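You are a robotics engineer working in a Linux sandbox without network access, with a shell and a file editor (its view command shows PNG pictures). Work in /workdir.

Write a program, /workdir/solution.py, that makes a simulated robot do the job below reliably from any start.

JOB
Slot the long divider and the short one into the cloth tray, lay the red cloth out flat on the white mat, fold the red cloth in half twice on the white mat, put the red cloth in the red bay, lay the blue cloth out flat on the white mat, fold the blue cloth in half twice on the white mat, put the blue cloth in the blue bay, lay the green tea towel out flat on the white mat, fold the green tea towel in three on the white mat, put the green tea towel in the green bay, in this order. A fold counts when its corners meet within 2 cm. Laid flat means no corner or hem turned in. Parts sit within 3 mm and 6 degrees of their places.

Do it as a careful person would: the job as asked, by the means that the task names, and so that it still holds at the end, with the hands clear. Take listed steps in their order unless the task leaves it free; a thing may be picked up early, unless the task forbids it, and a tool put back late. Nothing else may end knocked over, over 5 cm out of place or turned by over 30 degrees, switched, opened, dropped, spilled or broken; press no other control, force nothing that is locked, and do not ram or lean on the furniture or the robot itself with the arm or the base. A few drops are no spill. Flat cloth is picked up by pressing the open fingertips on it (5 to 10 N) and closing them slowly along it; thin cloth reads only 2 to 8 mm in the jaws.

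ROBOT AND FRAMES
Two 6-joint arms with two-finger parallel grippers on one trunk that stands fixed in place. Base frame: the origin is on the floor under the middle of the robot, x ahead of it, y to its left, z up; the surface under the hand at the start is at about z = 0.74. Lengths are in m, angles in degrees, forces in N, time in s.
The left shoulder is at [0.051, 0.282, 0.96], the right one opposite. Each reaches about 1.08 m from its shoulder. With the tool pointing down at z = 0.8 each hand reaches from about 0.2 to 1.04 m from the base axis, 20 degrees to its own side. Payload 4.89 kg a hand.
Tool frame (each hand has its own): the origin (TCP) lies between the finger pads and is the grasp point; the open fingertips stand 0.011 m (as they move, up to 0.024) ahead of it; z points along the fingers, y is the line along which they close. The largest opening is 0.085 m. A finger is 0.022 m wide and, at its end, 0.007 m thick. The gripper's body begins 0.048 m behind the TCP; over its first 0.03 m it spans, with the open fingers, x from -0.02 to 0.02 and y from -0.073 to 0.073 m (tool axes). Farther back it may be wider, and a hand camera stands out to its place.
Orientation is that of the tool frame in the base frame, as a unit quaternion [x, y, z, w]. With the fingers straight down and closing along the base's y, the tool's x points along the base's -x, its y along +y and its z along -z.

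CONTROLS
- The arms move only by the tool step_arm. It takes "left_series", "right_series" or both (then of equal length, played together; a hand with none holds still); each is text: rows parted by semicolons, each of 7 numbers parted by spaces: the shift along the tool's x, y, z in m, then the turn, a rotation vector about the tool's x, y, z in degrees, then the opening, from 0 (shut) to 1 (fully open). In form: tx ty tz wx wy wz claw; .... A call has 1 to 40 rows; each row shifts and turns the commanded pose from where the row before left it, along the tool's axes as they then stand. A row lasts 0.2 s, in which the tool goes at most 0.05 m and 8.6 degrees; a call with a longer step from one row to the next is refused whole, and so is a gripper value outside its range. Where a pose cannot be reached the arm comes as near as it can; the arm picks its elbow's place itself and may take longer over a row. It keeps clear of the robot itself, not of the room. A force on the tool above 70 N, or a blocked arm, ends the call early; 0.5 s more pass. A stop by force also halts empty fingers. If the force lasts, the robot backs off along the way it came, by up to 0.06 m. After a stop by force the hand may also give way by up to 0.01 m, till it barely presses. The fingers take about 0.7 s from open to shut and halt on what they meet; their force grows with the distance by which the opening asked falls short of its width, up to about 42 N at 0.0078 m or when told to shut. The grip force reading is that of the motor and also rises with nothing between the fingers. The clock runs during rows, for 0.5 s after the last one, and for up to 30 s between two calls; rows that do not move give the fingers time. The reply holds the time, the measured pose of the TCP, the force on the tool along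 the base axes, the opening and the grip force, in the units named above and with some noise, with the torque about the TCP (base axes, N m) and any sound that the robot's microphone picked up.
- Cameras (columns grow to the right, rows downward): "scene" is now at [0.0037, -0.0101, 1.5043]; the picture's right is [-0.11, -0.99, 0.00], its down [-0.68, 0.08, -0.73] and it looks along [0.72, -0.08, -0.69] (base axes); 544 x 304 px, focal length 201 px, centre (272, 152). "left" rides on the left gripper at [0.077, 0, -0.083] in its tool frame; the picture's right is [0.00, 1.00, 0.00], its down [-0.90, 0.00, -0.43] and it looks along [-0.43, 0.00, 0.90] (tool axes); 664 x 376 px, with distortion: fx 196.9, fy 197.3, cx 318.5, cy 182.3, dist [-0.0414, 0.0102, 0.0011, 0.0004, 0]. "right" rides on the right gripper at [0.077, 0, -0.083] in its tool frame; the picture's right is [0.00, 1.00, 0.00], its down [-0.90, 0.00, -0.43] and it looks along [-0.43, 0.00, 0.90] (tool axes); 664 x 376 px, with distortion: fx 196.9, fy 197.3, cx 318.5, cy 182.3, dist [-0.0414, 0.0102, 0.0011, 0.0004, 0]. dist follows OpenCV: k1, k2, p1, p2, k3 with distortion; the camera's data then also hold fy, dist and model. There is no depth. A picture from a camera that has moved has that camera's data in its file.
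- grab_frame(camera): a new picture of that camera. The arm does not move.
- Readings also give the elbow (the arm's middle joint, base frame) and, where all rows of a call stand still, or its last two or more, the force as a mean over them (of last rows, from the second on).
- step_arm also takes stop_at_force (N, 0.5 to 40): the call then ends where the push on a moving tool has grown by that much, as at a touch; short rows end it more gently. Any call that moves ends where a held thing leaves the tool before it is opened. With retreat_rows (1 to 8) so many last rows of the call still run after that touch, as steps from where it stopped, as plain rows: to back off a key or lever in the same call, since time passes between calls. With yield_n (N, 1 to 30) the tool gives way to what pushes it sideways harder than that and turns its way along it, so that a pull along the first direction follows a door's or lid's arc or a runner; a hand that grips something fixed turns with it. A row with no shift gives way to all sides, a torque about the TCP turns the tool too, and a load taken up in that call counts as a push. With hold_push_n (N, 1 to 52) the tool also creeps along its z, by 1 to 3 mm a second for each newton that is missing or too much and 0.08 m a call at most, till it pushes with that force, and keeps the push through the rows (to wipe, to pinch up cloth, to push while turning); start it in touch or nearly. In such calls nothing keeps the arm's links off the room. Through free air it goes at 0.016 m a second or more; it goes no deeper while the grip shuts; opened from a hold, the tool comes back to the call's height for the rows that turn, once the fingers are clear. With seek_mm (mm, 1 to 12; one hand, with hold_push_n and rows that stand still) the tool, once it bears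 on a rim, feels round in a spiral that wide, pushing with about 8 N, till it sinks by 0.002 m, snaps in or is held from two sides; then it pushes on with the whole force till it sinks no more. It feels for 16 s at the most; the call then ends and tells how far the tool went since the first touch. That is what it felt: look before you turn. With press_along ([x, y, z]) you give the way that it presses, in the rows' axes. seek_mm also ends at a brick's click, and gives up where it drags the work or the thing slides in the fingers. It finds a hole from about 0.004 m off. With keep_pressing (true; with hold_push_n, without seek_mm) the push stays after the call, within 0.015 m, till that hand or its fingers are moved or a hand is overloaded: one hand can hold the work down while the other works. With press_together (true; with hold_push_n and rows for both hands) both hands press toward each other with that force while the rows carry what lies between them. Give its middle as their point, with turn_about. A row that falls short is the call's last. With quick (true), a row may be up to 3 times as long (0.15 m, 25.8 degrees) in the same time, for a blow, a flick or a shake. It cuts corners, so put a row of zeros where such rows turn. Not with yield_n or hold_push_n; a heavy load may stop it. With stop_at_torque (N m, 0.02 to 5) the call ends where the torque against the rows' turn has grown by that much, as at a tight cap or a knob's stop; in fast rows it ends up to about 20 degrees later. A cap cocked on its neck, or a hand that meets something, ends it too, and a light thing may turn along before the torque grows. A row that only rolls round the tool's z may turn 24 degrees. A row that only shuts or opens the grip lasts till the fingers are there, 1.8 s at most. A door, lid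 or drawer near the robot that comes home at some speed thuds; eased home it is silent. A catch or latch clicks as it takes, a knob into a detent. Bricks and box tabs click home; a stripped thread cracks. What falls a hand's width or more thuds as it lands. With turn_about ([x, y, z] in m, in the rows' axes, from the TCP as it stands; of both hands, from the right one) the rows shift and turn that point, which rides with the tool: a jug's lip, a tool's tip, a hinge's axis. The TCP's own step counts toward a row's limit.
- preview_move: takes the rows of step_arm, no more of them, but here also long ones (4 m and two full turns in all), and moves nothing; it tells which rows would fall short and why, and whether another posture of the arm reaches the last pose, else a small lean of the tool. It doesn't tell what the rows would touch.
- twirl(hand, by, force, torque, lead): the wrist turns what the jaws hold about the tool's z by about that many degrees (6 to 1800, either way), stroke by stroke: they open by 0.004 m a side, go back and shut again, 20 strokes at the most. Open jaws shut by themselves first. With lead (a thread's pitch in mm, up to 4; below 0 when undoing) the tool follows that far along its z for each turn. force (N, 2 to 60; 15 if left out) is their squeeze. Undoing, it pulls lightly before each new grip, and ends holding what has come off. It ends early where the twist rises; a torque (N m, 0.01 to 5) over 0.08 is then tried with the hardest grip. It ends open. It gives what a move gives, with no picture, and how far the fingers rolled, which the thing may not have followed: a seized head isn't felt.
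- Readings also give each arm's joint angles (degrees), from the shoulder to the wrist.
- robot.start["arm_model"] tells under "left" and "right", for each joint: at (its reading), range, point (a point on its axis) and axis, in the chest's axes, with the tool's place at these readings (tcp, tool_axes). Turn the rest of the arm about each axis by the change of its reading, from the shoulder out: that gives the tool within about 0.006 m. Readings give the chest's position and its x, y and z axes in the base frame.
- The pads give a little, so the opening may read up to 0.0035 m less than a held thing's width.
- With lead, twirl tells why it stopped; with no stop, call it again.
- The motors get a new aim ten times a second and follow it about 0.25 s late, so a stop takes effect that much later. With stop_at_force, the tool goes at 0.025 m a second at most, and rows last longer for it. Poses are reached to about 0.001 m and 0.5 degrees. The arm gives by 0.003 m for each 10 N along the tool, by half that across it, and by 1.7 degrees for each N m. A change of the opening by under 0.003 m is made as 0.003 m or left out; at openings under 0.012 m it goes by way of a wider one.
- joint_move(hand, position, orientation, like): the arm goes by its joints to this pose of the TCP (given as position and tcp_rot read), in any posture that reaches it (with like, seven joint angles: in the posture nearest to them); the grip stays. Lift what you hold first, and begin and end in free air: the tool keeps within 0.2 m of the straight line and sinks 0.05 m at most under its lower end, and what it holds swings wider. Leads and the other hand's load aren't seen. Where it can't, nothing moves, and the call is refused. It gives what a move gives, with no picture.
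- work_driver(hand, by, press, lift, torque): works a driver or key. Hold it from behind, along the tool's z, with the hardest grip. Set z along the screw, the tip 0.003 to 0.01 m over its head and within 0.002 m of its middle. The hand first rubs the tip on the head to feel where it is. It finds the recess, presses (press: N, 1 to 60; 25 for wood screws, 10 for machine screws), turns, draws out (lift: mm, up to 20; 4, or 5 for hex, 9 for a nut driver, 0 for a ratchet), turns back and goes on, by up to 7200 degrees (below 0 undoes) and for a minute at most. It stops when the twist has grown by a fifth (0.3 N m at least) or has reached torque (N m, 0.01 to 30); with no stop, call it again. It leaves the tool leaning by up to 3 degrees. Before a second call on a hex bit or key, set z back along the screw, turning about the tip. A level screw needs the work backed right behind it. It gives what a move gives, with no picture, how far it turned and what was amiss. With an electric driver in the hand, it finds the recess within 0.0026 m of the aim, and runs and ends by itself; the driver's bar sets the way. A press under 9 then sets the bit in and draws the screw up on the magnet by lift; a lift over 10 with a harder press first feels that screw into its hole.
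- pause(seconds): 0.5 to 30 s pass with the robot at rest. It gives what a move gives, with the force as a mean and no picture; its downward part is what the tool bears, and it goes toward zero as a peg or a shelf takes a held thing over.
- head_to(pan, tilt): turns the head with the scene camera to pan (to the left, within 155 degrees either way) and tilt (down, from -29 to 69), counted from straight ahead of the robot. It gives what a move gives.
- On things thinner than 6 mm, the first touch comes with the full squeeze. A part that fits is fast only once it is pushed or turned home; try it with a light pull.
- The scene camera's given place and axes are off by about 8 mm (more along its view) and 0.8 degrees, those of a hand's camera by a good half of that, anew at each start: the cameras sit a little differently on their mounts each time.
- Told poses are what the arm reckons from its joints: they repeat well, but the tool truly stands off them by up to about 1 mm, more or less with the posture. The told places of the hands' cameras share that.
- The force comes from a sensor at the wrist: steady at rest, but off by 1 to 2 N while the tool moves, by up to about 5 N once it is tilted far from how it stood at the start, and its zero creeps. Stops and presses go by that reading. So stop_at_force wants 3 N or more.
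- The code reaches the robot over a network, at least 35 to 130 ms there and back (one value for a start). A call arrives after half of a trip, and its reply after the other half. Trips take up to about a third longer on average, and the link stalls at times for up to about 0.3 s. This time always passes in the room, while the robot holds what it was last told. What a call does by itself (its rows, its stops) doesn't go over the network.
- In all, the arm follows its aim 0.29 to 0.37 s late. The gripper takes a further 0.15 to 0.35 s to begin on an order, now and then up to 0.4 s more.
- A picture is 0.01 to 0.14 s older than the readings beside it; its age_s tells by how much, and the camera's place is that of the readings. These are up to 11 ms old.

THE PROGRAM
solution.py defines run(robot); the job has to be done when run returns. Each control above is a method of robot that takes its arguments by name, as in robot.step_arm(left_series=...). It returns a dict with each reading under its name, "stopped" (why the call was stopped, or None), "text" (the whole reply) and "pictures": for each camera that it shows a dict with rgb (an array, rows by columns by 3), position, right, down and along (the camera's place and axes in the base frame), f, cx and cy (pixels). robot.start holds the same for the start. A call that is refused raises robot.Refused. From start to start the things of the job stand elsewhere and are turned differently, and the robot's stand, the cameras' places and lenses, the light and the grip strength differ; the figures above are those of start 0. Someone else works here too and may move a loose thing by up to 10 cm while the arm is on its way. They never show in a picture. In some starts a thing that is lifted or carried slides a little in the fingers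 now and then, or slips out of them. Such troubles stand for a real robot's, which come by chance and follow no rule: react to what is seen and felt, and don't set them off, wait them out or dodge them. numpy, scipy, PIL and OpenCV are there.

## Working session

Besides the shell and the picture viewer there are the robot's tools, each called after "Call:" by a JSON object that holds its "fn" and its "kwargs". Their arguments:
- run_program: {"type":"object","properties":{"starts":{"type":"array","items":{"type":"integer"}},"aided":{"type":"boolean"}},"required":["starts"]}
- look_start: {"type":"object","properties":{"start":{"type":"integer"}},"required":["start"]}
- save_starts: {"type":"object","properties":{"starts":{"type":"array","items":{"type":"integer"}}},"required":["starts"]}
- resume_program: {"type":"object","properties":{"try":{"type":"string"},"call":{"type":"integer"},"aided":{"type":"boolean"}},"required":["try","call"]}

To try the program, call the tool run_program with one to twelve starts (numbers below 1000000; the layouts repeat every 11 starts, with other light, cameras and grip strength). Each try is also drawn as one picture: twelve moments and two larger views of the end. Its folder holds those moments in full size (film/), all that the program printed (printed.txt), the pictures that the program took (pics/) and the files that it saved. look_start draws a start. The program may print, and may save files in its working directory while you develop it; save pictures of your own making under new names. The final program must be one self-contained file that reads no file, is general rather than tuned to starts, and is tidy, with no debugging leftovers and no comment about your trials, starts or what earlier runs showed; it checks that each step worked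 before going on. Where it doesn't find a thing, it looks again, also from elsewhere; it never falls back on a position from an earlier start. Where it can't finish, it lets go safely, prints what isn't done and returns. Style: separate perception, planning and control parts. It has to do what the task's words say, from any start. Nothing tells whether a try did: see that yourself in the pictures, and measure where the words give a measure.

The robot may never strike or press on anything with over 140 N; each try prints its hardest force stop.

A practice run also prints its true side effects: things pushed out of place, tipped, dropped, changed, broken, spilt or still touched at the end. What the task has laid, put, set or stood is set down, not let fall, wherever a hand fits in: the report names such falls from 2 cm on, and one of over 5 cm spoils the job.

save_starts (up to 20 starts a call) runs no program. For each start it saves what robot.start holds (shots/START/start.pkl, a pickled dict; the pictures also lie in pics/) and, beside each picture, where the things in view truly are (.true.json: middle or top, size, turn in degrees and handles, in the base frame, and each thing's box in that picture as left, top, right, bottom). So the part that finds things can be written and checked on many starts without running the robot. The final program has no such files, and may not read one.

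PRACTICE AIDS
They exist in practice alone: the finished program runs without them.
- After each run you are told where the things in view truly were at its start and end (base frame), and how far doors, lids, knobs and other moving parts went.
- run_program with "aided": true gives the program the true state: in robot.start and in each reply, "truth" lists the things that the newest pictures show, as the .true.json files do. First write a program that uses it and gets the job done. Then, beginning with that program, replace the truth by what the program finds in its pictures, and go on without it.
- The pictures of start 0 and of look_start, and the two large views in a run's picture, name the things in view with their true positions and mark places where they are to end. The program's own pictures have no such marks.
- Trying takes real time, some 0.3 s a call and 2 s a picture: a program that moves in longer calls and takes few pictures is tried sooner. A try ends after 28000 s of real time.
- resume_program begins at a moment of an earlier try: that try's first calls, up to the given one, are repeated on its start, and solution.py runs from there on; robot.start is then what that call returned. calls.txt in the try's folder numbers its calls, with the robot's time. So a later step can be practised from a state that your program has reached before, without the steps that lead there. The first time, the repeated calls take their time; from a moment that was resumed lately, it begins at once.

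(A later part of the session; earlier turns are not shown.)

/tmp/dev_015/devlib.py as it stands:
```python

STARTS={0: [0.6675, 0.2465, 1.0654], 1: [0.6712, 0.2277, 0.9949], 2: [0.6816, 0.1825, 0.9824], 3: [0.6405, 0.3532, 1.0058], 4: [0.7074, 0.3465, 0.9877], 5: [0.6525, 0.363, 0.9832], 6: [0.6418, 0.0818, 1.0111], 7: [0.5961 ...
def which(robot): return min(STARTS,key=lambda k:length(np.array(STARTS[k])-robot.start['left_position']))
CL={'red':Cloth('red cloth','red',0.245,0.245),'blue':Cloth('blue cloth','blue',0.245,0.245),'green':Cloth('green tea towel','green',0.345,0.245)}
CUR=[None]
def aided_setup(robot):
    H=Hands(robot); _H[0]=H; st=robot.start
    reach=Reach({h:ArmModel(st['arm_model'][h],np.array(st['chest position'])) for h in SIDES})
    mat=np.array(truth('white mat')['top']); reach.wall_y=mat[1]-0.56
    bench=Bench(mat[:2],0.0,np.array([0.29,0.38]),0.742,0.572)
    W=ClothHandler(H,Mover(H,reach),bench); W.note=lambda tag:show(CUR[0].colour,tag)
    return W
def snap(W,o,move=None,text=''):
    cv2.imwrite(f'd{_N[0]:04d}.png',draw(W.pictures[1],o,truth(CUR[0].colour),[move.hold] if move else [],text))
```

```bash
cd /workdir; cat dev/devlib.py dev/dbg.py; for f in x25 x27 xv xc x21 x26; do echo "## $f"; cat dev/$f.py; done; cat /tmp/t54.py
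```

```text
import os
CL={c.colour:c for c in CLOTHS}
CUR=[CLOTHS[0]]; STAGE=['']; VAR={}; CAP=[1e9]
RNG=np.random.default_rng(int.from_bytes(os.urandom(4),'little'))
def pick(*a): return a[int(RNG.integers(len(a)))]
class TimeUp(Exception): pass
def around(cls,name,before=None,after=None):
    f=getattr(cls,name)
    def g(self,*a,**k):
        if before: before(self,*a,**k)
        r=f(self,*a,**k)
        if after: after(self,r,*a,**k)
        return r
    setattr(cls,name,g)
def resumed(robot,src,waiting=None):
    import glob
    H=Hands(robot); _H[0]=H; st=robot.start
    reach=Reach({h:ArmModel(st['arm_model'][h],np.array(st['chest position'])) for h in SIDES})
    for s in SIDES: H.mount[s]=Pose(*pickle.load(open(sorted(glob.glob(f'/workdir/runs/{src}/g*_{s}.pkl'))[-1],'rb'))['mount'])
    my=[-.08,-.13,-.18,-.08,-.03,-.08,-.28,-.08,-.03,-.38,-.08][int(src.split('start')[1])%11]
    reach.wall_y=my-0.56; bench=Bench(np.array([0.74,my]),0.0,np.array([0.29,0.38]),0.742,0.572); M=Mover(H,reach)
    W=ClothHandler(H,M,bench,Tray(M,bench))
    if waiting: W.waiting=[CL[c] for c in waiting]
    return W
_SEEN=[None,None]
def picture(W,o,text,marks=(),lines=(),half=0.22):
    g=Grid(o.centre,half,0.001); pic=W.pictures[-1]; im=pic.sample(pic.rgb,g.points(0.745)); im=(255*(np.clip(im,0,255)/255)**0.75).astype(np.uint8)[...,::-1].copy()
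    P=lambda q:tuple(int(v) for v in g.to_pixels(q)); t=truth(CUR[0].name)
    cv2.polylines(im,[g.to_pixels(o.points).astype(np.int32)],True,(0,255,255),1)
    if t:
        for q in t['own_corners']: cv2.circle(im,P(q),3,(0,255,0),-1)
    for q in marks: cv2.circle(im,P(q),9,(255,200,0),2)
    for a,b in lines: cv2.arrowedLine(im,P(a),P(b),(255,255,255),2,tipLength=0.15)
    text=f"{_N[0]} {t['lies_open'] if t else ''}/{CUR[0].openness(o):.2f} {text}"
    cv2.putText(im,text,(3,im.shape[0]-8),0,0.75,(0,0,0),4); cv2.putText(im,text,(3,im.shape[0]-8),0,0.75,(255,255,255),2)
    cv2.imwrite(f'd{_N[0]:04d}.png',im)
def mm(v): return np.round(np.asarray(v)*1000).astype(int).tolist()
def gaps():
    t=truth(CUR[0].name)
    if not t: return ''
    c=np.array(t['own_corners']); return f"true {mm(side_lengths(c))} z {mm(c[:,2]-0.742)} top {mm(t['top_z']-0.742)}"
def _found(W,o,cloth,layers=1):
    _SEEN[:]=[W,o]; CUR[0]=cloth; t=truth(cloth.name); ev('view',colour=cloth.colour,area=cloth.openness(o),points=o.points[::3],stage=STAGE[0],var=dict(VAR),layers=layers)
    log('  VIEW',cloth.colour,t and t['lies_open'],f'{cloth.openness(o):.2f}','at',mm(o.centre-W.bench.mat),'box',mm(side_lengths(long_side_first(o.box()))[:2]),round(wrap(long_bearing(o.box()),180)),gaps(),f'T{time.time()-_T0:.0f}')
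    picture(W,o,'')
    if layers>1 and cloth.square: corners_log(o,f'L{layers}')
    elif layers>1: towel_log(o,'L3')
    if time.time()-_T0>CAP[0]: raise TimeUp
around(ClothHandler,'find',after=_found)
_tp=[0]
def sspin(s):
    ps=[next(iter(q.values())) for q in s.path]; return sum(wrap(bearing(b.R[:,0])-bearing(a.R[:,0])) for a,b in zip(ps,ps[1:]))
def _planned(S,step,o,others):
    W=_SEEN[0]; fl=find_flaws(o,S.cloth.size) if S.history[-1]>NEARLY_FLAT else []; ft=[(f.kind[0],round(bearing(f.outward)),mm(f.depth)) for f in fl]; dt=f'{time.process_time()-_tp[0]:.1f}s'
    if isinstance(step,Move):
        h=step.hold; sp=step.course.fall[-1].spin; dr=round(bearing(step.course.fall[-1].middle-step.course.fall[-2].middle)); flip=abs(wrap(bearing(h.outward)+sp-dr))>90
        pn={0.015:'',0.03:'top',0.028:'deep',0.026:''}[h.pinch.inset]
        text=f"{h.kind[0]}{pn} {h.promise:.2f} d{dr}{'F'*int(flip)} s{sp:.0f}"; picture(W,o,text,h.places)
        ev('plan',what='lift',kind=h.kind,places=h.places,pinch=pn,draw=dr,spin=sp,flip=flip,var=dict(VAR),flaws=ft,colour=S.cloth.colour)
        log('  PLAN lift',text,'cost',round(step.cost,2),'span',mm(step.rig.span),'pitch',[round(length(yaw_and_tilt(p.R)[1])) for p in step.rig.spots.values()],VAR,'stale',S.stale,ft,dt)
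    elif isinstance(step,Comb):
        a=step.spots[step.sweeper].p; picture(W,o,'comb',[step.spots[other_side(step.sweeper)].p],[(a,a+step.stroke)])
        ev('plan',what='comb',flaws=ft,dir=round(bearing(step.stroke)),colour=S.cloth.colour); log('  PLAN comb',round(bearing(step.stroke)),ft,dt)
    elif isinstance(step,Slide):
        ps=[next(iter(q.values())) for q in step.path]; spin=sspin(step)
        what='overhang' if min(p.p[0] for p in ps[1:])<min(ps[-1].p[0],ps[0].p[0])-0.03 else 'shift'
        picture(W,o,f'{what} {spin:.0f}',[p.p for p in step.path[0].values()]); ev('plan',what=what,flaws=ft,spin=spin,colour=S.cloth.colour); log('  PLAN',what,round(spin),ft,dt)
    elif isinstance(step,Turnover):
        picture(W,o,'over',[o.centre+0.1*step.facing]); ev('plan',what='over',flaws=ft,facing=step.facing,colour=S.cloth.colour); log('  PLAN over',round(bearing(step.facing)),ft,dt)
    else: picture(W,o,'FLAT'); ev('flat',colour=S.cloth.colour); log('  FLAT',S.cloth.colour,len(S.history),ft)
around(Spreading,'next_step',lambda *a:_tp.__setitem__(0,time.process_time()),_planned)
def _pinched(K,ok,move,pin=None):
    ev('pinch',ok=ok,kind=move.hold.kind); log('    pinch',move.hold.kind,{s[0]:round(K.hands.opening(s)*1000,1) for s in move.rig.spots},'' if ok else 'MISSED')
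around(ClothHands,'pinch',after=_pinched)
around(ClothHands,'stretch',after=lambda K,rig,move,widest:log('    stretch',mm([move.rig.span,rig.span,widest.span]),{s[0]:round(K.hands.opening(s)*1000,1) for s in SIDES}))
around(ClothHands,'follow',after=lambda K,r,path,speed:(r and K.holding(path[0])) or log('    LOST',{s[0]:round(K.hands.opening(s)*1000,1) for s in path[0]}))
def _course(tag):
    def f(K,move,pin=None):
        W,o=_SEEN; last=move.course.fall[-1]
        log('  PLAN',tag if not pin else 'part',move.hold.kind,list(move.rig.spots),'cost',round(move.cost,2),'pitch',[round(length(yaw_and_tilt(p.R)[1])) for p in move.rig.spots.values()],'end',last.middle,round(last.spin))
        ev('plan',what=tag if not pin else 'part',colour=CUR[0].colour)
        if tag=='fold' or pin: picture(W,o,tag if not pin else 'part',list(move.hold.places)+[p.p for p in (pin or {}).values()],[(move.hold.middle,last.middle)])
    return f
around(ClothHands,'part',_course('part'))
def corners_log(o,tag):
    t=truth(CUR[0].name)
    if not t or not o: return
    c=np.array(t['own_corners']); d=c[:,None]-c[None]; D2=np.linalg.norm(d[...,:2],axis=2); D3=np.linalg.norm(d,axis=2); q=o.box(); s=''
    for p in c:
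        j=np.argmin(np.linalg.norm(q-p[:2],axis=1)); u=unit(q[(j+1)%4]-q[j]); v=unit(q[j-1]-q[j])
        if abs(u[0])<0.7: u,v=v,u
        s+=f' [{(p[:2]-q[j])@u*1000:.0f} {(p[:2]-q[j])@v*1000:.0f} z{1000*(p[2]-0.742):.0f}]'
    m=D2<0.11; log('  RES',tag,CUR[0].colour,_N[0],'max2',mm(D2[m].max()),'max3',mm(D3[m].max()),s,'box',mm(side_lengths(long_side_first(q))[:2]))
def towel_log(o,tag):
    t=truth(CUR[0].name)
    if not t or not o: return
    c=np.array(t['own_corners']); q=long_side_first(o.box()); s=''
    for p in c:
        j=np.argmin(np.linalg.norm(q-p[:2],axis=1)); u=unit(q[(j+1)%4]-q[j]); v=unit(q[j-1]-q[j])
        if j%2==0: u,v=v,u
        s+=f' [{(p[:2]-q[j])@u*1000:.0f} {(p[:2]-q[j])@v*1000:.0f} z{1000*(p[2]-0.742):.0f}]'
    log('  RES',tag,'green',_N[0],'sides',mm(side_lengths(c[:,:2])),s,'box',mm(side_lengths(q)[:2]))
_HELD=[None]
def _holding(K,r,sides,*a):
    if _HELD[0]=='armed': _HELD[0]=[round(K.hands.opening(s)*1000,1) for s in sides]
around(ClothHands,'holding',after=_holding)
def _scoop(K,ok,move,layers,*a):
    log('  SCOOP',layers,_HELD[0],'ok' if ok else 'MISSED'); ev('scoop',ok=ok,layers=layers,held=_HELD[0],colour=CUR[0].colour,rows=len(move.course),var=dict(VAR),stage=STAGE[0])
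def _scoop0(K,move,layers,*a):
    _HELD[0]='armed'
    log('  PLAN edge',{s[0]:(round(float(np.degrees(np.arcsin(-p.R[2,2])))),round(bearing(p.R[:,2]))) for s,p in move.scoop[-1].items()},'end',{s[0]:(p.p,round(float(np.degrees(np.arccos(-p.R[2,2])))),round(bearing(p.R[:,2]))) for s,p in move.course[-1].items()})
around(ClothHands,'scoop',_scoop0,_scoop)
around(ClothHands,'slide',lambda K,s:log('  PLAN slide',list(s.path[0]),round(sspin(s)),mm(s.end)))
def _bay(W,o,cloth):
    ev('bay',colour=cloth.colour,var=dict(VAR)); b=W.tray.bay(cloth.colour); t=truth('cloth tray')
    if o: picture(W,o,'bay'); log('  BAY',cloth.colour,lies_in_bay(o,cloth,b),'at',mm(o.centre-b.p[:2]),'box',mm(side_lengths(long_side_first(o.box()))[:2]),round(wrap(long_bearing(o.box()),90)),f'area {o.area/np.prod(cloth.folded.size):.2f}',gaps(),'tray err',t and mm(W.tray.pose.p[:2]-t['centre'][:2]))
    else: log('  BAY none')
    (corners_log if cloth.square else towel_log)(o,'bay')
around(ClothHandler,'look_into_bay',after=_bay)
around(ClothHandler,'regroup',lambda W,s:log('  SETBACK',s))
around(ClothHandler,'put_away',after=lambda W,r,c:log('  DONE',c.colour,W.rounds,f'T{time.time()-_T0:.0f}'))
around(DividerHandler,'slot',after=lambda P,r,D:log('  DONE',D.name,truth(D.name) and (truth(D.name)['centre'],truth(D.name)['yaw']),f'T{time.time()-_T0:.0f}'))
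DividerHandler.note=lambda self,tag,D,pose,*rest:tag in('setback','tray moved') and log('  DIV',tag,D.name,*rest)
def _stage(name):
    def f(W,cloth,outline=None,shape=None,*a,**k):
        STAGE[0]=name+(str(cloth.folds.index(a[0])+1) if name=='fold' else str(shape.layers) if name=='smooth' else '')
    return f
for _n,_t in(('spread','spread'),('fold_once','fold'),('smooth','smooth'),('stow','stow')): around(ClothHandler,_n,_stage(_t))
_run0=run
def run(robot):
    try: _run0(robot)
    except Exception: log(traceback.format_exc())
    log('real',time.time()-_T0)

# ---- development only ----
import time, pickle, traceback
np.set_printoptions(precision=3,suppress=True,linewidth=200)
_LOG=[None]; _N=[0]; _T0=time.time(); _H=[None]
def log(*a):
    if _LOG[0] is None: _LOG[0]=open('log.txt','w')
    print(*a,file=_LOG[0],flush=True)
_call0=Hands.call
_ARMS={}
def _gap(H):
    if not _ARMS: _ARMS.update({h:ArmModel(H.robot.start['arm_model'][h],np.array(H.robot.start['chest position'])) for h in SIDES})
    a,b=(_ARMS[h].posture(H.pose(h)) for h in SIDES); d=np.linalg.norm(a.balls[:,None]-b.balls[None],axis=2)-a.radii[:,None]-b.radii[None]
    return f"GAP {d.min():.3f} {tuple(int(i) for i in np.unravel_index(d.argmin(),d.shape))}" if d.min()<0.04 else ''
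_EV=[None]
def ev(name_,**k):
    if _EV[0] is None: _EV[0]=open('events.pkl','wb')
    pickle.dump(dict(k,ev=name_,n=_N[0],poses={h:(p.p,p.R) for h,p in _H[0].poses().items()},open={h:_H[0].opening(h) for h in SIDES},truth=_H[0].state.get('truth')),_EV[0]); _EV[0].flush()
def _call(self,control,**k):
    _H[0]=self
    t=time.time(); c=self.state['clock']; r=_call0(self,control,**k); _N[0]+=1
    s=self.state
    extra=[l for l in r['text'].split('\n') if not l.startswith(('clock','left_','right_','chest','head','left joints','right joints','taken','hardest','stops so'))]
    log(f"[{_N[0]}] {control} {k.get('camera','')} {time.time()-t:.0f}s t={s['clock']}",
        *[f"{h[0]}:{np.array(s[h+'_position'])} o={s[h+'_opening']} F={s[h+'_force']}" for h in SIDES if h+'_series' in k],' | '.join(extra)[:230],_gap(self))
    if control=='grab_frame':
        d=dict(r['pictures'][k['camera']]); rgb=d.pop('rgb')
        cv2.imwrite(f"g{_N[0]:04d}_{k['camera']}.png",rgb[...,::-1])
        m=self.mount.get(k['camera'])
        pickle.dump(dict(cam=d,truth=r.get('truth'),mount=None if m is None else (m.p,m.R),state={a:b for a,b in s.items() if a.startswith(SIDES)}),open(f"g{_N[0]:04d}_{k['camera']}.pkl",'wb'))
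    return r
Hands.call=_call
def truth(name):
    for t in _H[0].state.get('truth') or []:
        if t['name'].startswith(name) and 'bay' not in t['name'].replace(name,'') and 'gun' not in t['name']: return t
def show(name,tag=''):
    t=truth(name); ev(tag,colour=name)
    if t is None: return
    c=np.array(t['own_corners']); log('    *',tag,name,'open',t['lies_open'],c.tolist(),'sides',np.linalg.norm(c-np.roll(c,-1,0),axis=1),'top',t['top_z'])
    return c
## x25
def _peek(K,r,move,layers,*a):
    for s in move.approach[0]:
        K.hands.look(s)
    t=truth(CUR[0].name)
    if t:
        c=np.array(t['own_corners']); out=[]
        for s in move.approach[0]:
            P=K.hands.pose(s); l=P.inverse()@c; k=np.argsort(np.linalg.norm(l,axis=1))[:1+(layers==2)]
            out.append((s[0],k.tolist(),[mm(v-[0,0,finger_reach(0)]) for v in l[k]]))
        log('  HELD',out); ev('held',colour=CUR[0].colour,layers=layers,sides=list(move.approach[0]))
around(ClothHands,'scoop',after=_peek)
## x27
CAP[0]=2500
_OLD=((0.04, 0.115, 0.1), (0.2, 0.276, 0.35), (0.42, 0.386, 0.6), (0.6, 0.368, 0.75), (0.8, 0.248, 0.9), (0.94, 0.1, 0.98))
_fo=EdgePlanner.folding_over
def _fo2(E,corners,bare,stroke):
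    E.ARC=EdgePlanner.ARC if VAR.get('A',1) else _OLD
    return _fo(E,corners,bare,STROKE if STAGE[0]=='fold2' and VAR.get('C') else stroke)
EdgePlanner.folding_over=_fo2
def _fold(W,cloth,outline):
    VAR.update(A=pick(0,1,1),B=pick(0,1),C=pick(0,1),D=pick(0,0,1)); log('  VARIANT',VAR)
    f1,f2=cloth.folds
    if VAR['B']: outline=W.smooth(cloth,outline,cloth.flat,heading(180))
    f1.facing=0 if VAR['B'] else 180
    outline=W.fold_once(cloth,outline,cloth.flat,f1)
    if VAR['D']: outline=W.smooth(cloth,outline,f1.shape,heading(0))
    f2.facing=90 if VAR['D'] else -90
    return W.fold_once(cloth,outline,f1.shape,f2)
ClothHandler.fold=_fold
def run(robot):
    try:
        hands=Hands(robot); _H[0]=hands; chest=np.array(robot.start["chest position"])
        mover=Mover(hands,Reach({side:ArmModel(robot.start["arm_model"][side],chest) for side in SIDES}))
        bench=survey(hands,mover); tray=Tray(mover,bench); tray.look(list(BAYS),(0,80,-80))
        W=ClothHandler(hands,mover,bench,tray)
        for C in CLOTHS[:2]: W.put_away(C)
    except Exception: log(traceback.format_exc())
    log('real',time.time()-_T0)
## xv

# variants under test
def _order(S):
    if S.remedies==0 or not hasattr(S,'_o'): S._o=pick(0,0,1) if S.cloth.square else 0
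    return [(S.turnover,S.overhang,S.turnover,S.comb),(S.overhang,S.turnover,S.turnover,S.comb)][S._o] if S.cloth.square else (S.turnover,S.overhang,S.comb,S.turnover)
Spreading.order=_order
## xc
CAP[0]=4300
## x21
SRC='031_start7'
def run(robot):
    W=resumed(robot,SRC); C=CL['red']; W.expected=W.bench.mat
    try:
        W.mover.rest('left'); W.tray.look(['red','blue','green'])
        W.turn_over(C,W.find(C),heading(180)); W.expected=W.bench.mat
        W.stow(C,W.fold(C,W.find(C)))
    except Exception: log(traceback.format_exc())
    log('real',time.time()-_T0)
## x26
def run(robot):
    W=resumed(robot,'041_start0'); C=CL['green']; W.expected=W.bench.mat; H=W.hands
    try:
        W.fold(C,W.find(C))
    except Exception: log(traceback.format_exc())
    log('real',time.time()-_T0)
exec(open('/workdir/dev/load.py').read())
class O(Outline):
    def __init__(s,p):
        p=np.vstack([p,p[:1]]); t=np.arange(0,len(p)-1,1/3); s.points=np.stack([np.interp(t,np.arange(len(p)),p[:,k]) for k in(0,1)],-1)
mm=lambda v:np.round(np.asarray(v)*1000).astype(int).tolist()
def local(o,q,lo,hi):
    out=q.copy()
    for k in range(4):
        a,b=unit(q[k-3]-q[k]),unit(q[k-1]-q[k]); uv=(o.points-q[k])@np.linalg.inv(np.array([a,b]))
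        off=[]
        for j in(0,1):
            m=(uv[:,j]>lo)&(uv[:,j]<hi)&(abs(uv[:,1-j])<0.025)&(abs(uv[:,1-j])<uv[:,j])
            off.append(np.median(uv[m,1-j]) if m.any() else 0)
        out[k]=q[k]+off[0]*b+off[1]*a
    return out
R={}; H=[]
for run in ('040','041','048'):
  for f in runs(run):
    E=events(f)
    for i,e in enumerate(E):
        if e['ev']=='scoop' and e['layers']==1 and e['rows']!=10:
            pre=[x for x in E[:i] if x['ev']=='view'][-1]; o=O(pre['points']); q=near_side_first(o.quad()); c=own(pre)
            for name,est in (('quad',q),('l8-25',local(o,q,.008,.025)),('l12-35',local(o,q,.012,.035)),('l20-50',local(o,q,.02,.05))):
                for k in(2,3):
                    j=np.argmin(np.linalg.norm(c[:,:2]-q[k],axis=1)); d=c[j,:2]-est[k]
                    if length(d)<0.04: R.setdefault(name,[]).append([d[0],d[1]*(1 if k==3 else -1),c[j,2]-.742])
            if run=='048' and e['stage'] in('fold1','smooth1') and e['ok']:
                h=[x for x in E[i:] if x['ev']=='held'][0]; ch=own(h)
                V=[x for x in E[:i] if x['ev']=='view' and x['points'][:,0].min()>0.575][-1]; depth=side_lengths(O(V['points']).quad()).mean()
                u=undrooped(q,np.array([depth,depth])); ad=as_drooping(o,u); l=local(o,q,.008,.03)
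                for k,hand in enumerate(SIDES):
                    j=np.argmin(np.linalg.norm(ch[:,:2]-u[k],axis=1)); H.append([0.572-ch[j,0],0.572-u[k,0],0.572-ad[k,0],0.572-l[k,0],0.572-c[j,0],c[j,2]-.742,k])
for n,a in R.items():
    a=np.array(a)*1000
    for nm,m in (('low',a[:,2]<5),('high',a[:,2]>=5)): print(n,nm,m.sum(),'mean',a[m,:2].mean(0).round(1),'sd',a[m,:2].std(0).round(1),'max',abs(a[m,:2]-a[m,:2].mean(0)).max(0).round())
H=np.array(H)*1000; print(len(H))
for k,n in ((1,'undrooped'),(2,'as_drooping'),(3,'seen local'),(4,'true before')): d=H[:,0]-H[:,k]; print(n,d.mean().round(1),d.std().round(1),np.percentile(d,[0,10,50,90,100]).round())
print('const',H[:,0].mean(),H[:,0].std())
A=np.c_[H[:,[1,3]],np.ones(len(H))]; x=np.linalg.lstsq(A,H[:,0],rcond=None)[0]; print(x,(A@x-H[:,0]).std())
print(H[np.argsort(H[:,0])][:,:6].round().astype(int).T)
```

```bash
cd /workdir; grep -v '^\[' runs/048_start33/log.txt | cut -c1-190 | sed -n 1,400p | grep -n -E 'FLAT|SCOOP|SETBACK|VARIANT|HELD|PLAN (over|lift|comb|overhang|shift)|RES' | cut -c1-170 | tail -70
```

```text
2:  PLAN lift c 0.81 d-90 s43 cost 0.08 span 0 pitch [0] {} stale 0 [] 0.2s
5:  PLAN lift c 0.68 d-90 s78 cost 0.28 span 0 pitch [0] {} stale 1 [] 0.1s
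8:  PLAN lift c 1.32 d-90 s110 cost 0.55 span 0 pitch [0] {} stale 2 [] 0.1s
11:  PLAN lift c 0.85 d90 s21 cost 0.53 span 0 pitch [0] {} stale 0 [] 0.3s
14:  PLAN lift h 0.31 d-180 s-35 cost 1.14 span 162 pitch [0, 0] {} stale 0 [] 0.2s
18:  PLAN lift h 0.76 d0 s-86 cost 0.41 span 181 pitch [0, 10] {} stale 0 [] 0.3s
23:  PLAN lift h 0.63 d0 s-69 cost 0.22 span 197 pitch [0, 0] {} stale 1 [] 0.6s
27:  PLAN over -180 [('c', 173, 13), ('c', -161, 12), ('c', -23, 12), ('c', 11, 19)] 0.0s
33:  SCOOP 1 [2.2, 2.2] ok
34:  HELD [('l', [1], [[20, -11, -1]]), ('r', [2], [[21, 13, 2]])]
36:  PLAN overhang 180 [('c', -4, 15), ('c', 7, 20), ('c', 173, 17), ('c', -147, 19)] 0.1s
39:  PLAN over -102 [('c', -30, 17), ('h', 78, 11), ('c', 162, 56), ('c', 175, 16)] 0.0s
45:  SCOOP 1 [0.0, 6.1] MISSED
46:  HELD [('l', [1], [[6, -30, -21]]), ('r', [0], [[42, 9, -16]])]
48:  PLAN lift htop 1.16 d0 s-6 cost 0.07 span 181 pitch [0, 0] {} stale 3 [('c', -64, 21), ('c', 79, 17), ('c', 155, 42)] 0.2s
51:  PLAN lift hdeep 0.57 d0 s90 cost 0.45 span 187 pitch [10, 0] {} stale 4 [('c', -131, 25), ('c', -45, 22), ('c', 58, 18), ('c', 138, 27)] 0.6s
55:  PLAN over -179 [('c', 176, 13), ('c', -161, 15), ('c', -54, 19), ('c', 46, 17)] 0.0s
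61:  SCOOP 1 [0.0, 0.0] MISSED
62:  HELD [('l', [2], [[43, -1, -18]]), ('r', [1], [[-15, 50, 10]])]
64:  PLAN overhang 1 [('c', 44, 16), ('c', -177, 47)] 0.0s
67:  PLAN over 173 [('c', -58, 14), ('c', 53, 11)] 0.0s
73:  SCOOP 1 [0.0, 1.4] MISSED
74:  HELD [('l', [2], [[41, 14, 21]]), ('r', [1], [[13, 0, -21]])]
76:  PLAN overhang 6 [('c', -66, 17), ('c', 15, 20), ('c', 176, 49)] 0.0s
79:  PLAN comb -179 [('c', -179, 16), ('c', -56, 15), ('c', 45, 12)] 0.2s
81:  PLAN over -175 [('c', -46, 12), ('c', 76, 12)] 0.0s
87:  SCOOP 1 [2.2, 1.4] ok
88:  HELD [('l', [2], [[9, 1, -24]]), ('r', [1], [[18, -1, -18]])]
90:  FLAT red 19 []
91:  VARIANT {'A': 0, 'B': 0, 'C': 1, 'D': 1}
95:  SCOOP 1 [1.1, 1.4] MISSED
96:  HELD [('l', [3], [[11, 1, -4]]), ('r', [0], [[28, 3, 0]])]
98:  RES L2 red 302 max2 0 max3 0  [1 2 z-3] [1 3 z5] [-0 -1 z2] [-1 5 z-11] box [250, 237]
106:  SCOOP 1 [4.3, 1.4] ok
107:  HELD [('l', [3], [[13, -16, 3]]), ('r', [0], [[19, 0, -12]])]
110:  RES L2 red 336 max2 30 max3 30  [30 2 z9] [0 6 z5] [-2 -1 z2] [-4 97 z1] box [252, 192]
111:  SETBACK a fold of the red cloth went amiss
113:  PLAN lift h 0.60 d0 s-12 cost 0.07 span 215 pitch [0, 0] {'A': 0, 'B': 0, 'C': 1, 'D': 1} stale 0 [] 0.2s
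117:  PLAN lift h 0.62 d-180 s-23 cost 1.1 span 132 pitch [0, 0] {'A': 0, 'B': 0, 'C': 1, 'D': 1} stale 1 [] 0.2s
121:  PLAN lift h 0.47 d0 s26 cost 0.1 span 205 pitch [0, 0] {'A': 0, 'B': 0, 'C': 1, 'D': 1} stale 2 [] 0.2s
125:  PLAN over 180 [('c', 138, 20), ('c', -18, 20)] 0.0s
131:  SCOOP 1 [2.5, 2.2] ok
132:  HELD [('l', [3], [[12, 1, 2]]), ('r', [0], [[16, 1, -9]])]
134:  PLAN overhang -3 [('c', -149, 17), ('c', -8, 13), ('c', 27, 16)] 0.0s
137:  PLAN comb -155 [('c', -16, 13), ('c', 23, 17), ('c', 170, 12), ('c', -155, 18)] 0.2s
139:  PLAN over 180 [('c', -7, 24), ('c', 38, 17), ('c', 162, 14)] 0.0s
145:  SCOOP 1 [2.2, 1.4] ok
146:  HELD [('l', [2], [[16, 1, -24]]), ('r', [1], [[22, 0, -19]])]
148:  FLAT red 8 []
149:  VARIANT {'A': 1, 'B': 0, 'C': 1, 'D': 0}
153:  SCOOP 1 [0.0, 0.0] MISSED
154:  HELD [('l', [3], [[14, 6, 19]]), ('r', [0], [[20, -3, 14]])]
156:  RES L2 red 456 max2 0 max3 0  [14 2 z-1] [-1 1 z2] [1 0 z2] [18 15 z-1] box [247, 225]
164:  SCOOP 1 [0.0, 0.0] MISSED
165:  HELD [('l', [3], [[14, 5, 16]]), ('r', [0], [[14, -3, 15]])]
167:  RES L2 red 490 max2 0 max3 0  [24 2 z-1] [-2 0 z2] [1 1 z2] [19 14 z-1] box [247, 226]
```

```bash
cd /workdir; grep -n -B3 -A2 -i -E 'force (on|above)|stopped.*70|overload' runs/048_start25/log.txt | cut -c1-260 | head -50; cat dev/seq.py | head -30
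```

```text
52-[47] step_arm  10s t=97.8 l:[ 0.797 -0.076  0.768] o=0.0092 F=[0.2, -0.2, 2.5] r:[ 0.747 -0.222  0.771] o=0.0068 F=[1.7, -1.4, 5.4]  
53-    pinch hem {'r': 6.8, 'l': 9.2} 
54-[48] step_arm  9s t=100.6 l:[ 0.788 -0.072  1.015] o=0.0092 F=[0.1, 0.0, 0.1] r:[ 0.738 -0.216  1.014] o=0.0032 F=[0.9, -0.6, 0.3]  
55:[49] step_arm  6s t=102.3 l:[ 0.793 -0.059  1.016] o=0.0088 F=[-1.4, -1.6, 0.2] r:[ 0.733 -0.228  1.015] o=0.0032 F=[1.4, 1.5, 0.8] stopped in row 6 (right hand): the force on the tool changed by as much as was asked; the commanded pose now lies on the row'
56-    stretch [153, 175, 225] {'l': 8.8, 'r': 3.2}
57-[50] step_arm  22s t=109.1 l:[0.838 0.009 0.776] o=0.0088 F=[-0.2, -0.1, 0.0] r:[ 0.836 -0.167  0.775] o=0.0032 F=[0.3, -0.2, 0.6]  
--
66-[57] step_arm  7s t=124.8 l:[0.755 0.009 0.768] o=0.0024 F=[-0.2, 0.4, 2.8] r:[ 0.741 -0.2    0.768] o=0.0084 F=[0.3, -0.1, 3.2]  
67-    pinch hem {'l': 2.4, 'r': 8.4} 
68-[58] step_arm  7s t=127.6 l:[0.746 0.013 1.015] o=0.0024 F=[0.5, 0.3, -0.3] r:[ 0.734 -0.195  1.016] o=0.0084 F=[0.9, -0.9, 0.0]  
69:[59] step_arm  3s t=129.1 l:[0.747 0.019 1.016] o=0.0024 F=[0.3, -1.6, -0.6] r:[ 0.733 -0.2    1.016] o=0.0084 F=[0.8, 1.6, 0.5] stopped in row 3 (right hand): the force on the tool changed by as much as was asked; the commanded pose now lies on the row's l
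70-    stretch [209, 215, 225] {'l': 2.4, 'r': 8.4}
71-[60] step_arm  13s t=134.9 l:[0.641 0.028 0.775] o=0.0024 F=[0.5, -0.3, -0.1] r:[ 0.644 -0.187  0.774] o=0.0084 F=[1.1, -0.4, -0.4]  
--
329-[251] step_arm  9s t=570.3 l:[0.765 0.059 0.769] o=0.0028 F=[0.4, 0.6, 2.8] r:[ 0.701 -0.097  0.771] o=0.0072 F=[-0.7, -1.1, 5.3]  
330-    pinch hem {'l': 2.8, 'r': 7.2} 
331-[252] step_arm  9s t=573.2 l:[0.771 0.014 1.015] o=0.0028 F=[0.8, 0.5, -0.2] r:[ 0.707 -0.141  1.014] o=0.0024 F=[0.4, -0.3, -0.5]  
332:[253] step_arm  5s t=574.7 l:[0.775 0.021 1.015] o=0.0028 F=[0.0, -2.2, 0.0] r:[ 0.705 -0.147  1.015] o=0.0024 F=[1.0, 0.5, -0.1] stopped in row 5 (left hand): the force on the tool changed by as much as was asked; the commanded pose now lies on the row's 
333-    stretch [168, 179, 225] {'l': 2.8, 'r': 2.4}
334-[254] step_arm  20s t=580.5 l:[0.633 0.009 0.774] o=0.0028 F=[1.2, -0.8, 0.5] r:[ 0.651 -0.17   0.776] o=0.002 F=[0.7, 0.6, 1.6]  
--
343-[261] step_arm  11s t=596.2 l:[ 0.62  -0.017  0.77 ] o=0.0044 F=[0.6, 0.1, 3.1] r:[ 0.78  -0.024  0.769] o=0.0024 F=[-0.2, -0.3, 2.8]  
344-    pinch hem {'r': 2.4, 'l': 4.4} 
345-[262] step_arm  10s t=599.0 l:[ 0.621 -0.082  1.016] o=0.0032 F=[1.1, 0.3, -0.1] r:[ 0.783 -0.092  1.017] o=0.0024 F=[0.5, -0.5, -0.6]  
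346:[263] step_arm  4s t=600.3 l:[ 0.618 -0.081  1.017] o=0.0032 F=[3.2, -0.1, 0.1] r:[ 0.788 -0.092  1.017] o=0.0024 F=[-1.0, -1.0, 0.7] stopped in row 4 (right hand): the force on the tool changed by as much as was asked; the commanded pose now lies on the r
347-    stretch [161, 166, 225] {'l': 3.2, 'r': 2.4}
348-[264] step_arm  29s t=607.6 l:[0.836 0.001 0.775] o=0.0028 F=[-0.2, 0.1, -0.4] r:[ 0.839 -0.162  0.777] o=0.0024 F=[-0.3, -0.9, -0.3]  
--
507-[374] step_arm  6s t=870.6 l:[0.658 0.023 0.768] o=0.0388 F=[1.3, 0.0, 2.2] r:[ 0.825 -0.005  0.768] o=0.0388 F=[0.9, -0.2, 3.4]  GAP 0.025 (12, 11)
508-[375] step_arm  12s t=873.3 l:[0.655 0.008 0.769] o=0.0028 F=[1.1, 0.1, 2.8] r:[ 0.822 -0.019  0.77 ] o=0.0036 F=[-0.1, 0.7, 3.5]  GAP 0.024 (12, 11)
509-    pinch hem {'r': 3.6, 'l': 2.8} 
510:[376] step_arm  14s t=876.2 l:[0.646 0.004 0.989] o=0.0 F=[0.5, 0.0, 0.2] r:[ 0.812 -0.022  0.998] o=0.0032 F=[-1.7, -1.1, -3.0] stopped in row 10 (left hand): the force on the tool passed its limit at 70 N (the readings are from after the stop); the comma
511-[377] step_arm  3s t=877.1 l:[0.645 0.003 1.016] o=0.0 F=[0.5, -0.2, -0.1] r:[ 0.811 -0.024  1.013] o=0.0032 F=[-3.9, -1.7, -6.7]  GAP 0.026 (12, 11)
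512-    LOST {'r': 3.2, 'l': 0.0}
--
534-[393] step_arm  5s t=913.4 l:[ 0.857 -0.15   0.766] o=0.0476 F=[0.4, -0.5, 3.5] r:[ 0.66  -0.214  0.767] o=0.0476 F=[-0.5, 0.1, 2.2]  
535-[394] step_arm  15s t=917.1 l:[ 0.857 -0.15   0.769] o=0.0032 F=[0.0, -1.0, 4.2] r:[ 0.66  -0.214  0.77 ] o=0.0024 F=[0.5, 0.1, -0.1]  
536-    pinch hem {'r': 2.4, 'l': 3.2} 
537:[395] step_arm  12s t=919.3 l:[ 0.849 -0.141  0.983] o=0.0032 F=[0.6, 0.4, -0.8] r:[ 0.651 -0.204  0.973] o=0.0 F=[1.1, -0.4, -0.7] stopped in row 7 (right hand): the force on the tool passed its limit at 70 N (the readings are from after the stop); the co
538-[396] step_arm  4s t=920.4 l:[ 0.845 -0.141  1.005] o=0.0032 F=[-0.5, 0.1, -1.4] r:[ 0.649 -0.205  1.003] o=0.0 F=[0.1, -0.1, 0.4]  
539-    LOST {'r': 0.0, 'l': 3.2}
# seq.py RUN SIZE COLS start:first:last ...   (drawn rounds)
import sys
exec(open('/workdir/dev/load.py').read())
run,size,cols=sys.argv[1],int(sys.argv[2]),int(sys.argv[3]); ims=[]
for a in sys.argv[4:]:
    s,i,j=map(int,a.split(':'))
    row=[cv2.resize(cv2.imread(f),(size,size),interpolation=cv2.INTER_AREA) for f in sorted(glob.glob(f'/workdir/runs/{run}_start{s}/d*.png'))[i:j]]
    ims+=row+[row[0]*0]*(-len(row)%cols)
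cv2.imwrite('/workdir/v/a.png',tile(ims,cols))
```

```bash
cd /workdir; ls runs/048_start33/d*.png | wc -l; python3 dev/seq.py 048 250 7 33:36:64; sed -n '/\[37[0-7]\]/p;/\[39[0-6]\]/p' runs/048_start25/log.txt | cut -c1-330; grep -n -B12 '^\[376\]' runs/048_start25/log.txt | grep -v '^\S*\[' | cut -c1-250
```

```text
55
[370] step_arm  3s t=864.7 l:[0.719 0.124 1.032] o=0.0848 F=[0.8, 0.5, -0.2] r:[ 0.72  -0.145  1.033] o=0.0852 F=[-0.2, 0.4, -0.7]  
[371] grab_frame left 1s t=864.7  
[372] grab_frame right 1s t=864.7  
[373] step_arm  5s t=868.8 l:[0.658 0.023 0.778] o=0.0384 F=[0.7, -0.1, 0.8] r:[ 0.825 -0.005  0.777] o=0.0384 F=[-0.2, -0.1, -0.2]  GAP 0.026 (12, 11)
[374] step_arm  6s t=870.6 l:[0.658 0.023 0.768] o=0.0388 F=[1.3, 0.0, 2.2] r:[ 0.825 -0.005  0.768] o=0.0388 F=[0.9, -0.2, 3.4]  GAP 0.025 (12, 11)
[375] step_arm  12s t=873.3 l:[0.655 0.008 0.769] o=0.0028 F=[1.1, 0.1, 2.8] r:[ 0.822 -0.019  0.77 ] o=0.0036 F=[-0.1, 0.7, 3.5]  GAP 0.024 (12, 11)
[376] step_arm  14s t=876.2 l:[0.646 0.004 0.989] o=0.0 F=[0.5, 0.0, 0.2] r:[ 0.812 -0.022  0.998] o=0.0032 F=[-1.7, -1.1, -3.0] stopped in row 10 (left hand): the force on the tool passed its limit at 70 N (the readings are from after the stop); the commanded pose is now the measured one GAP 0.024 (12, 11)
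[377] step_arm  3s t=877.1 l:[0.645 0.003 1.016] o=0.0 F=[0.5, -0.2, -0.1] r:[ 0.811 -0.024  1.013] o=0.0032 F=[-3.9, -1.7, -6.7]  GAP 0.026 (12, 11)
[390] step_arm  6s t=908.2 l:[ 0.856 -0.149  0.777] o=0.0472 F=[0.7, 0.1, 0.7] r:[ 0.66  -0.214  0.778] o=0.0472 F=[0.0, -0.1, -0.3]  
[391] step_arm  5s t=909.9 l:[ 0.857 -0.149  0.767] o=0.0472 F=[0.8, 0.0, 0.8] r:[ 0.66  -0.214  0.767] o=0.0476 F=[-0.5, -0.2, 2.3]  
[392] step_arm  4s t=911.7 l:[ 0.857 -0.149  0.766] o=0.0476 F=[0.6, -0.1, 1.5] r:[ 0.66  -0.214  0.766] o=0.0476 F=[-0.4, -0.2, 2.3]  
[393] step_arm  5s t=913.4 l:[ 0.857 -0.15   0.766] o=0.0476 F=[0.4, -0.5, 3.5] r:[ 0.66  -0.214  0.767] o=0.0476 F=[-0.5, 0.1, 2.2]  
[394] step_arm  15s t=917.1 l:[ 0.857 -0.15   0.769] o=0.0032 F=[0.0, -1.0, 4.2] r:[ 0.66  -0.214  0.77 ] o=0.0024 F=[0.5, 0.1, -0.1]  
[395] step_arm  12s t=919.3 l:[ 0.849 -0.141  0.983] o=0.0032 F=[0.6, 0.4, -0.8] r:[ 0.651 -0.204  0.973] o=0.0 F=[1.1, -0.4, -0.7] stopped in row 7 (right hand): the force on the tool passed its limit at 70 N (the readings are from after the stop); the commanded pose is now the measured one 
[396] step_arm  4s t=920.4 l:[ 0.845 -0.141  1.005] o=0.0032 F=[-0.5, 0.1, -1.4] r:[ 0.649 -0.205  1.003] o=0.0 F=[0.1, -0.1, 0.4]  
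499-    LOST {'r': 0.0}
504-  VIEW blue 0.36 0.34 at [-24, 51] box [218, 168] 45 true [149, 119, 140, 167] z [16, 6, 1, 2] top 52 T1930
505-  PLAN lift h 0.79 d0 s-80 cost 0.37 span 168 pitch [0, 10] {'A': 1, 'B': 0, 'C': 1, 'D': 1} stale 3 [] 0.3s
509-    pinch hem {'r': 3.6, 'l': 2.8} 
```

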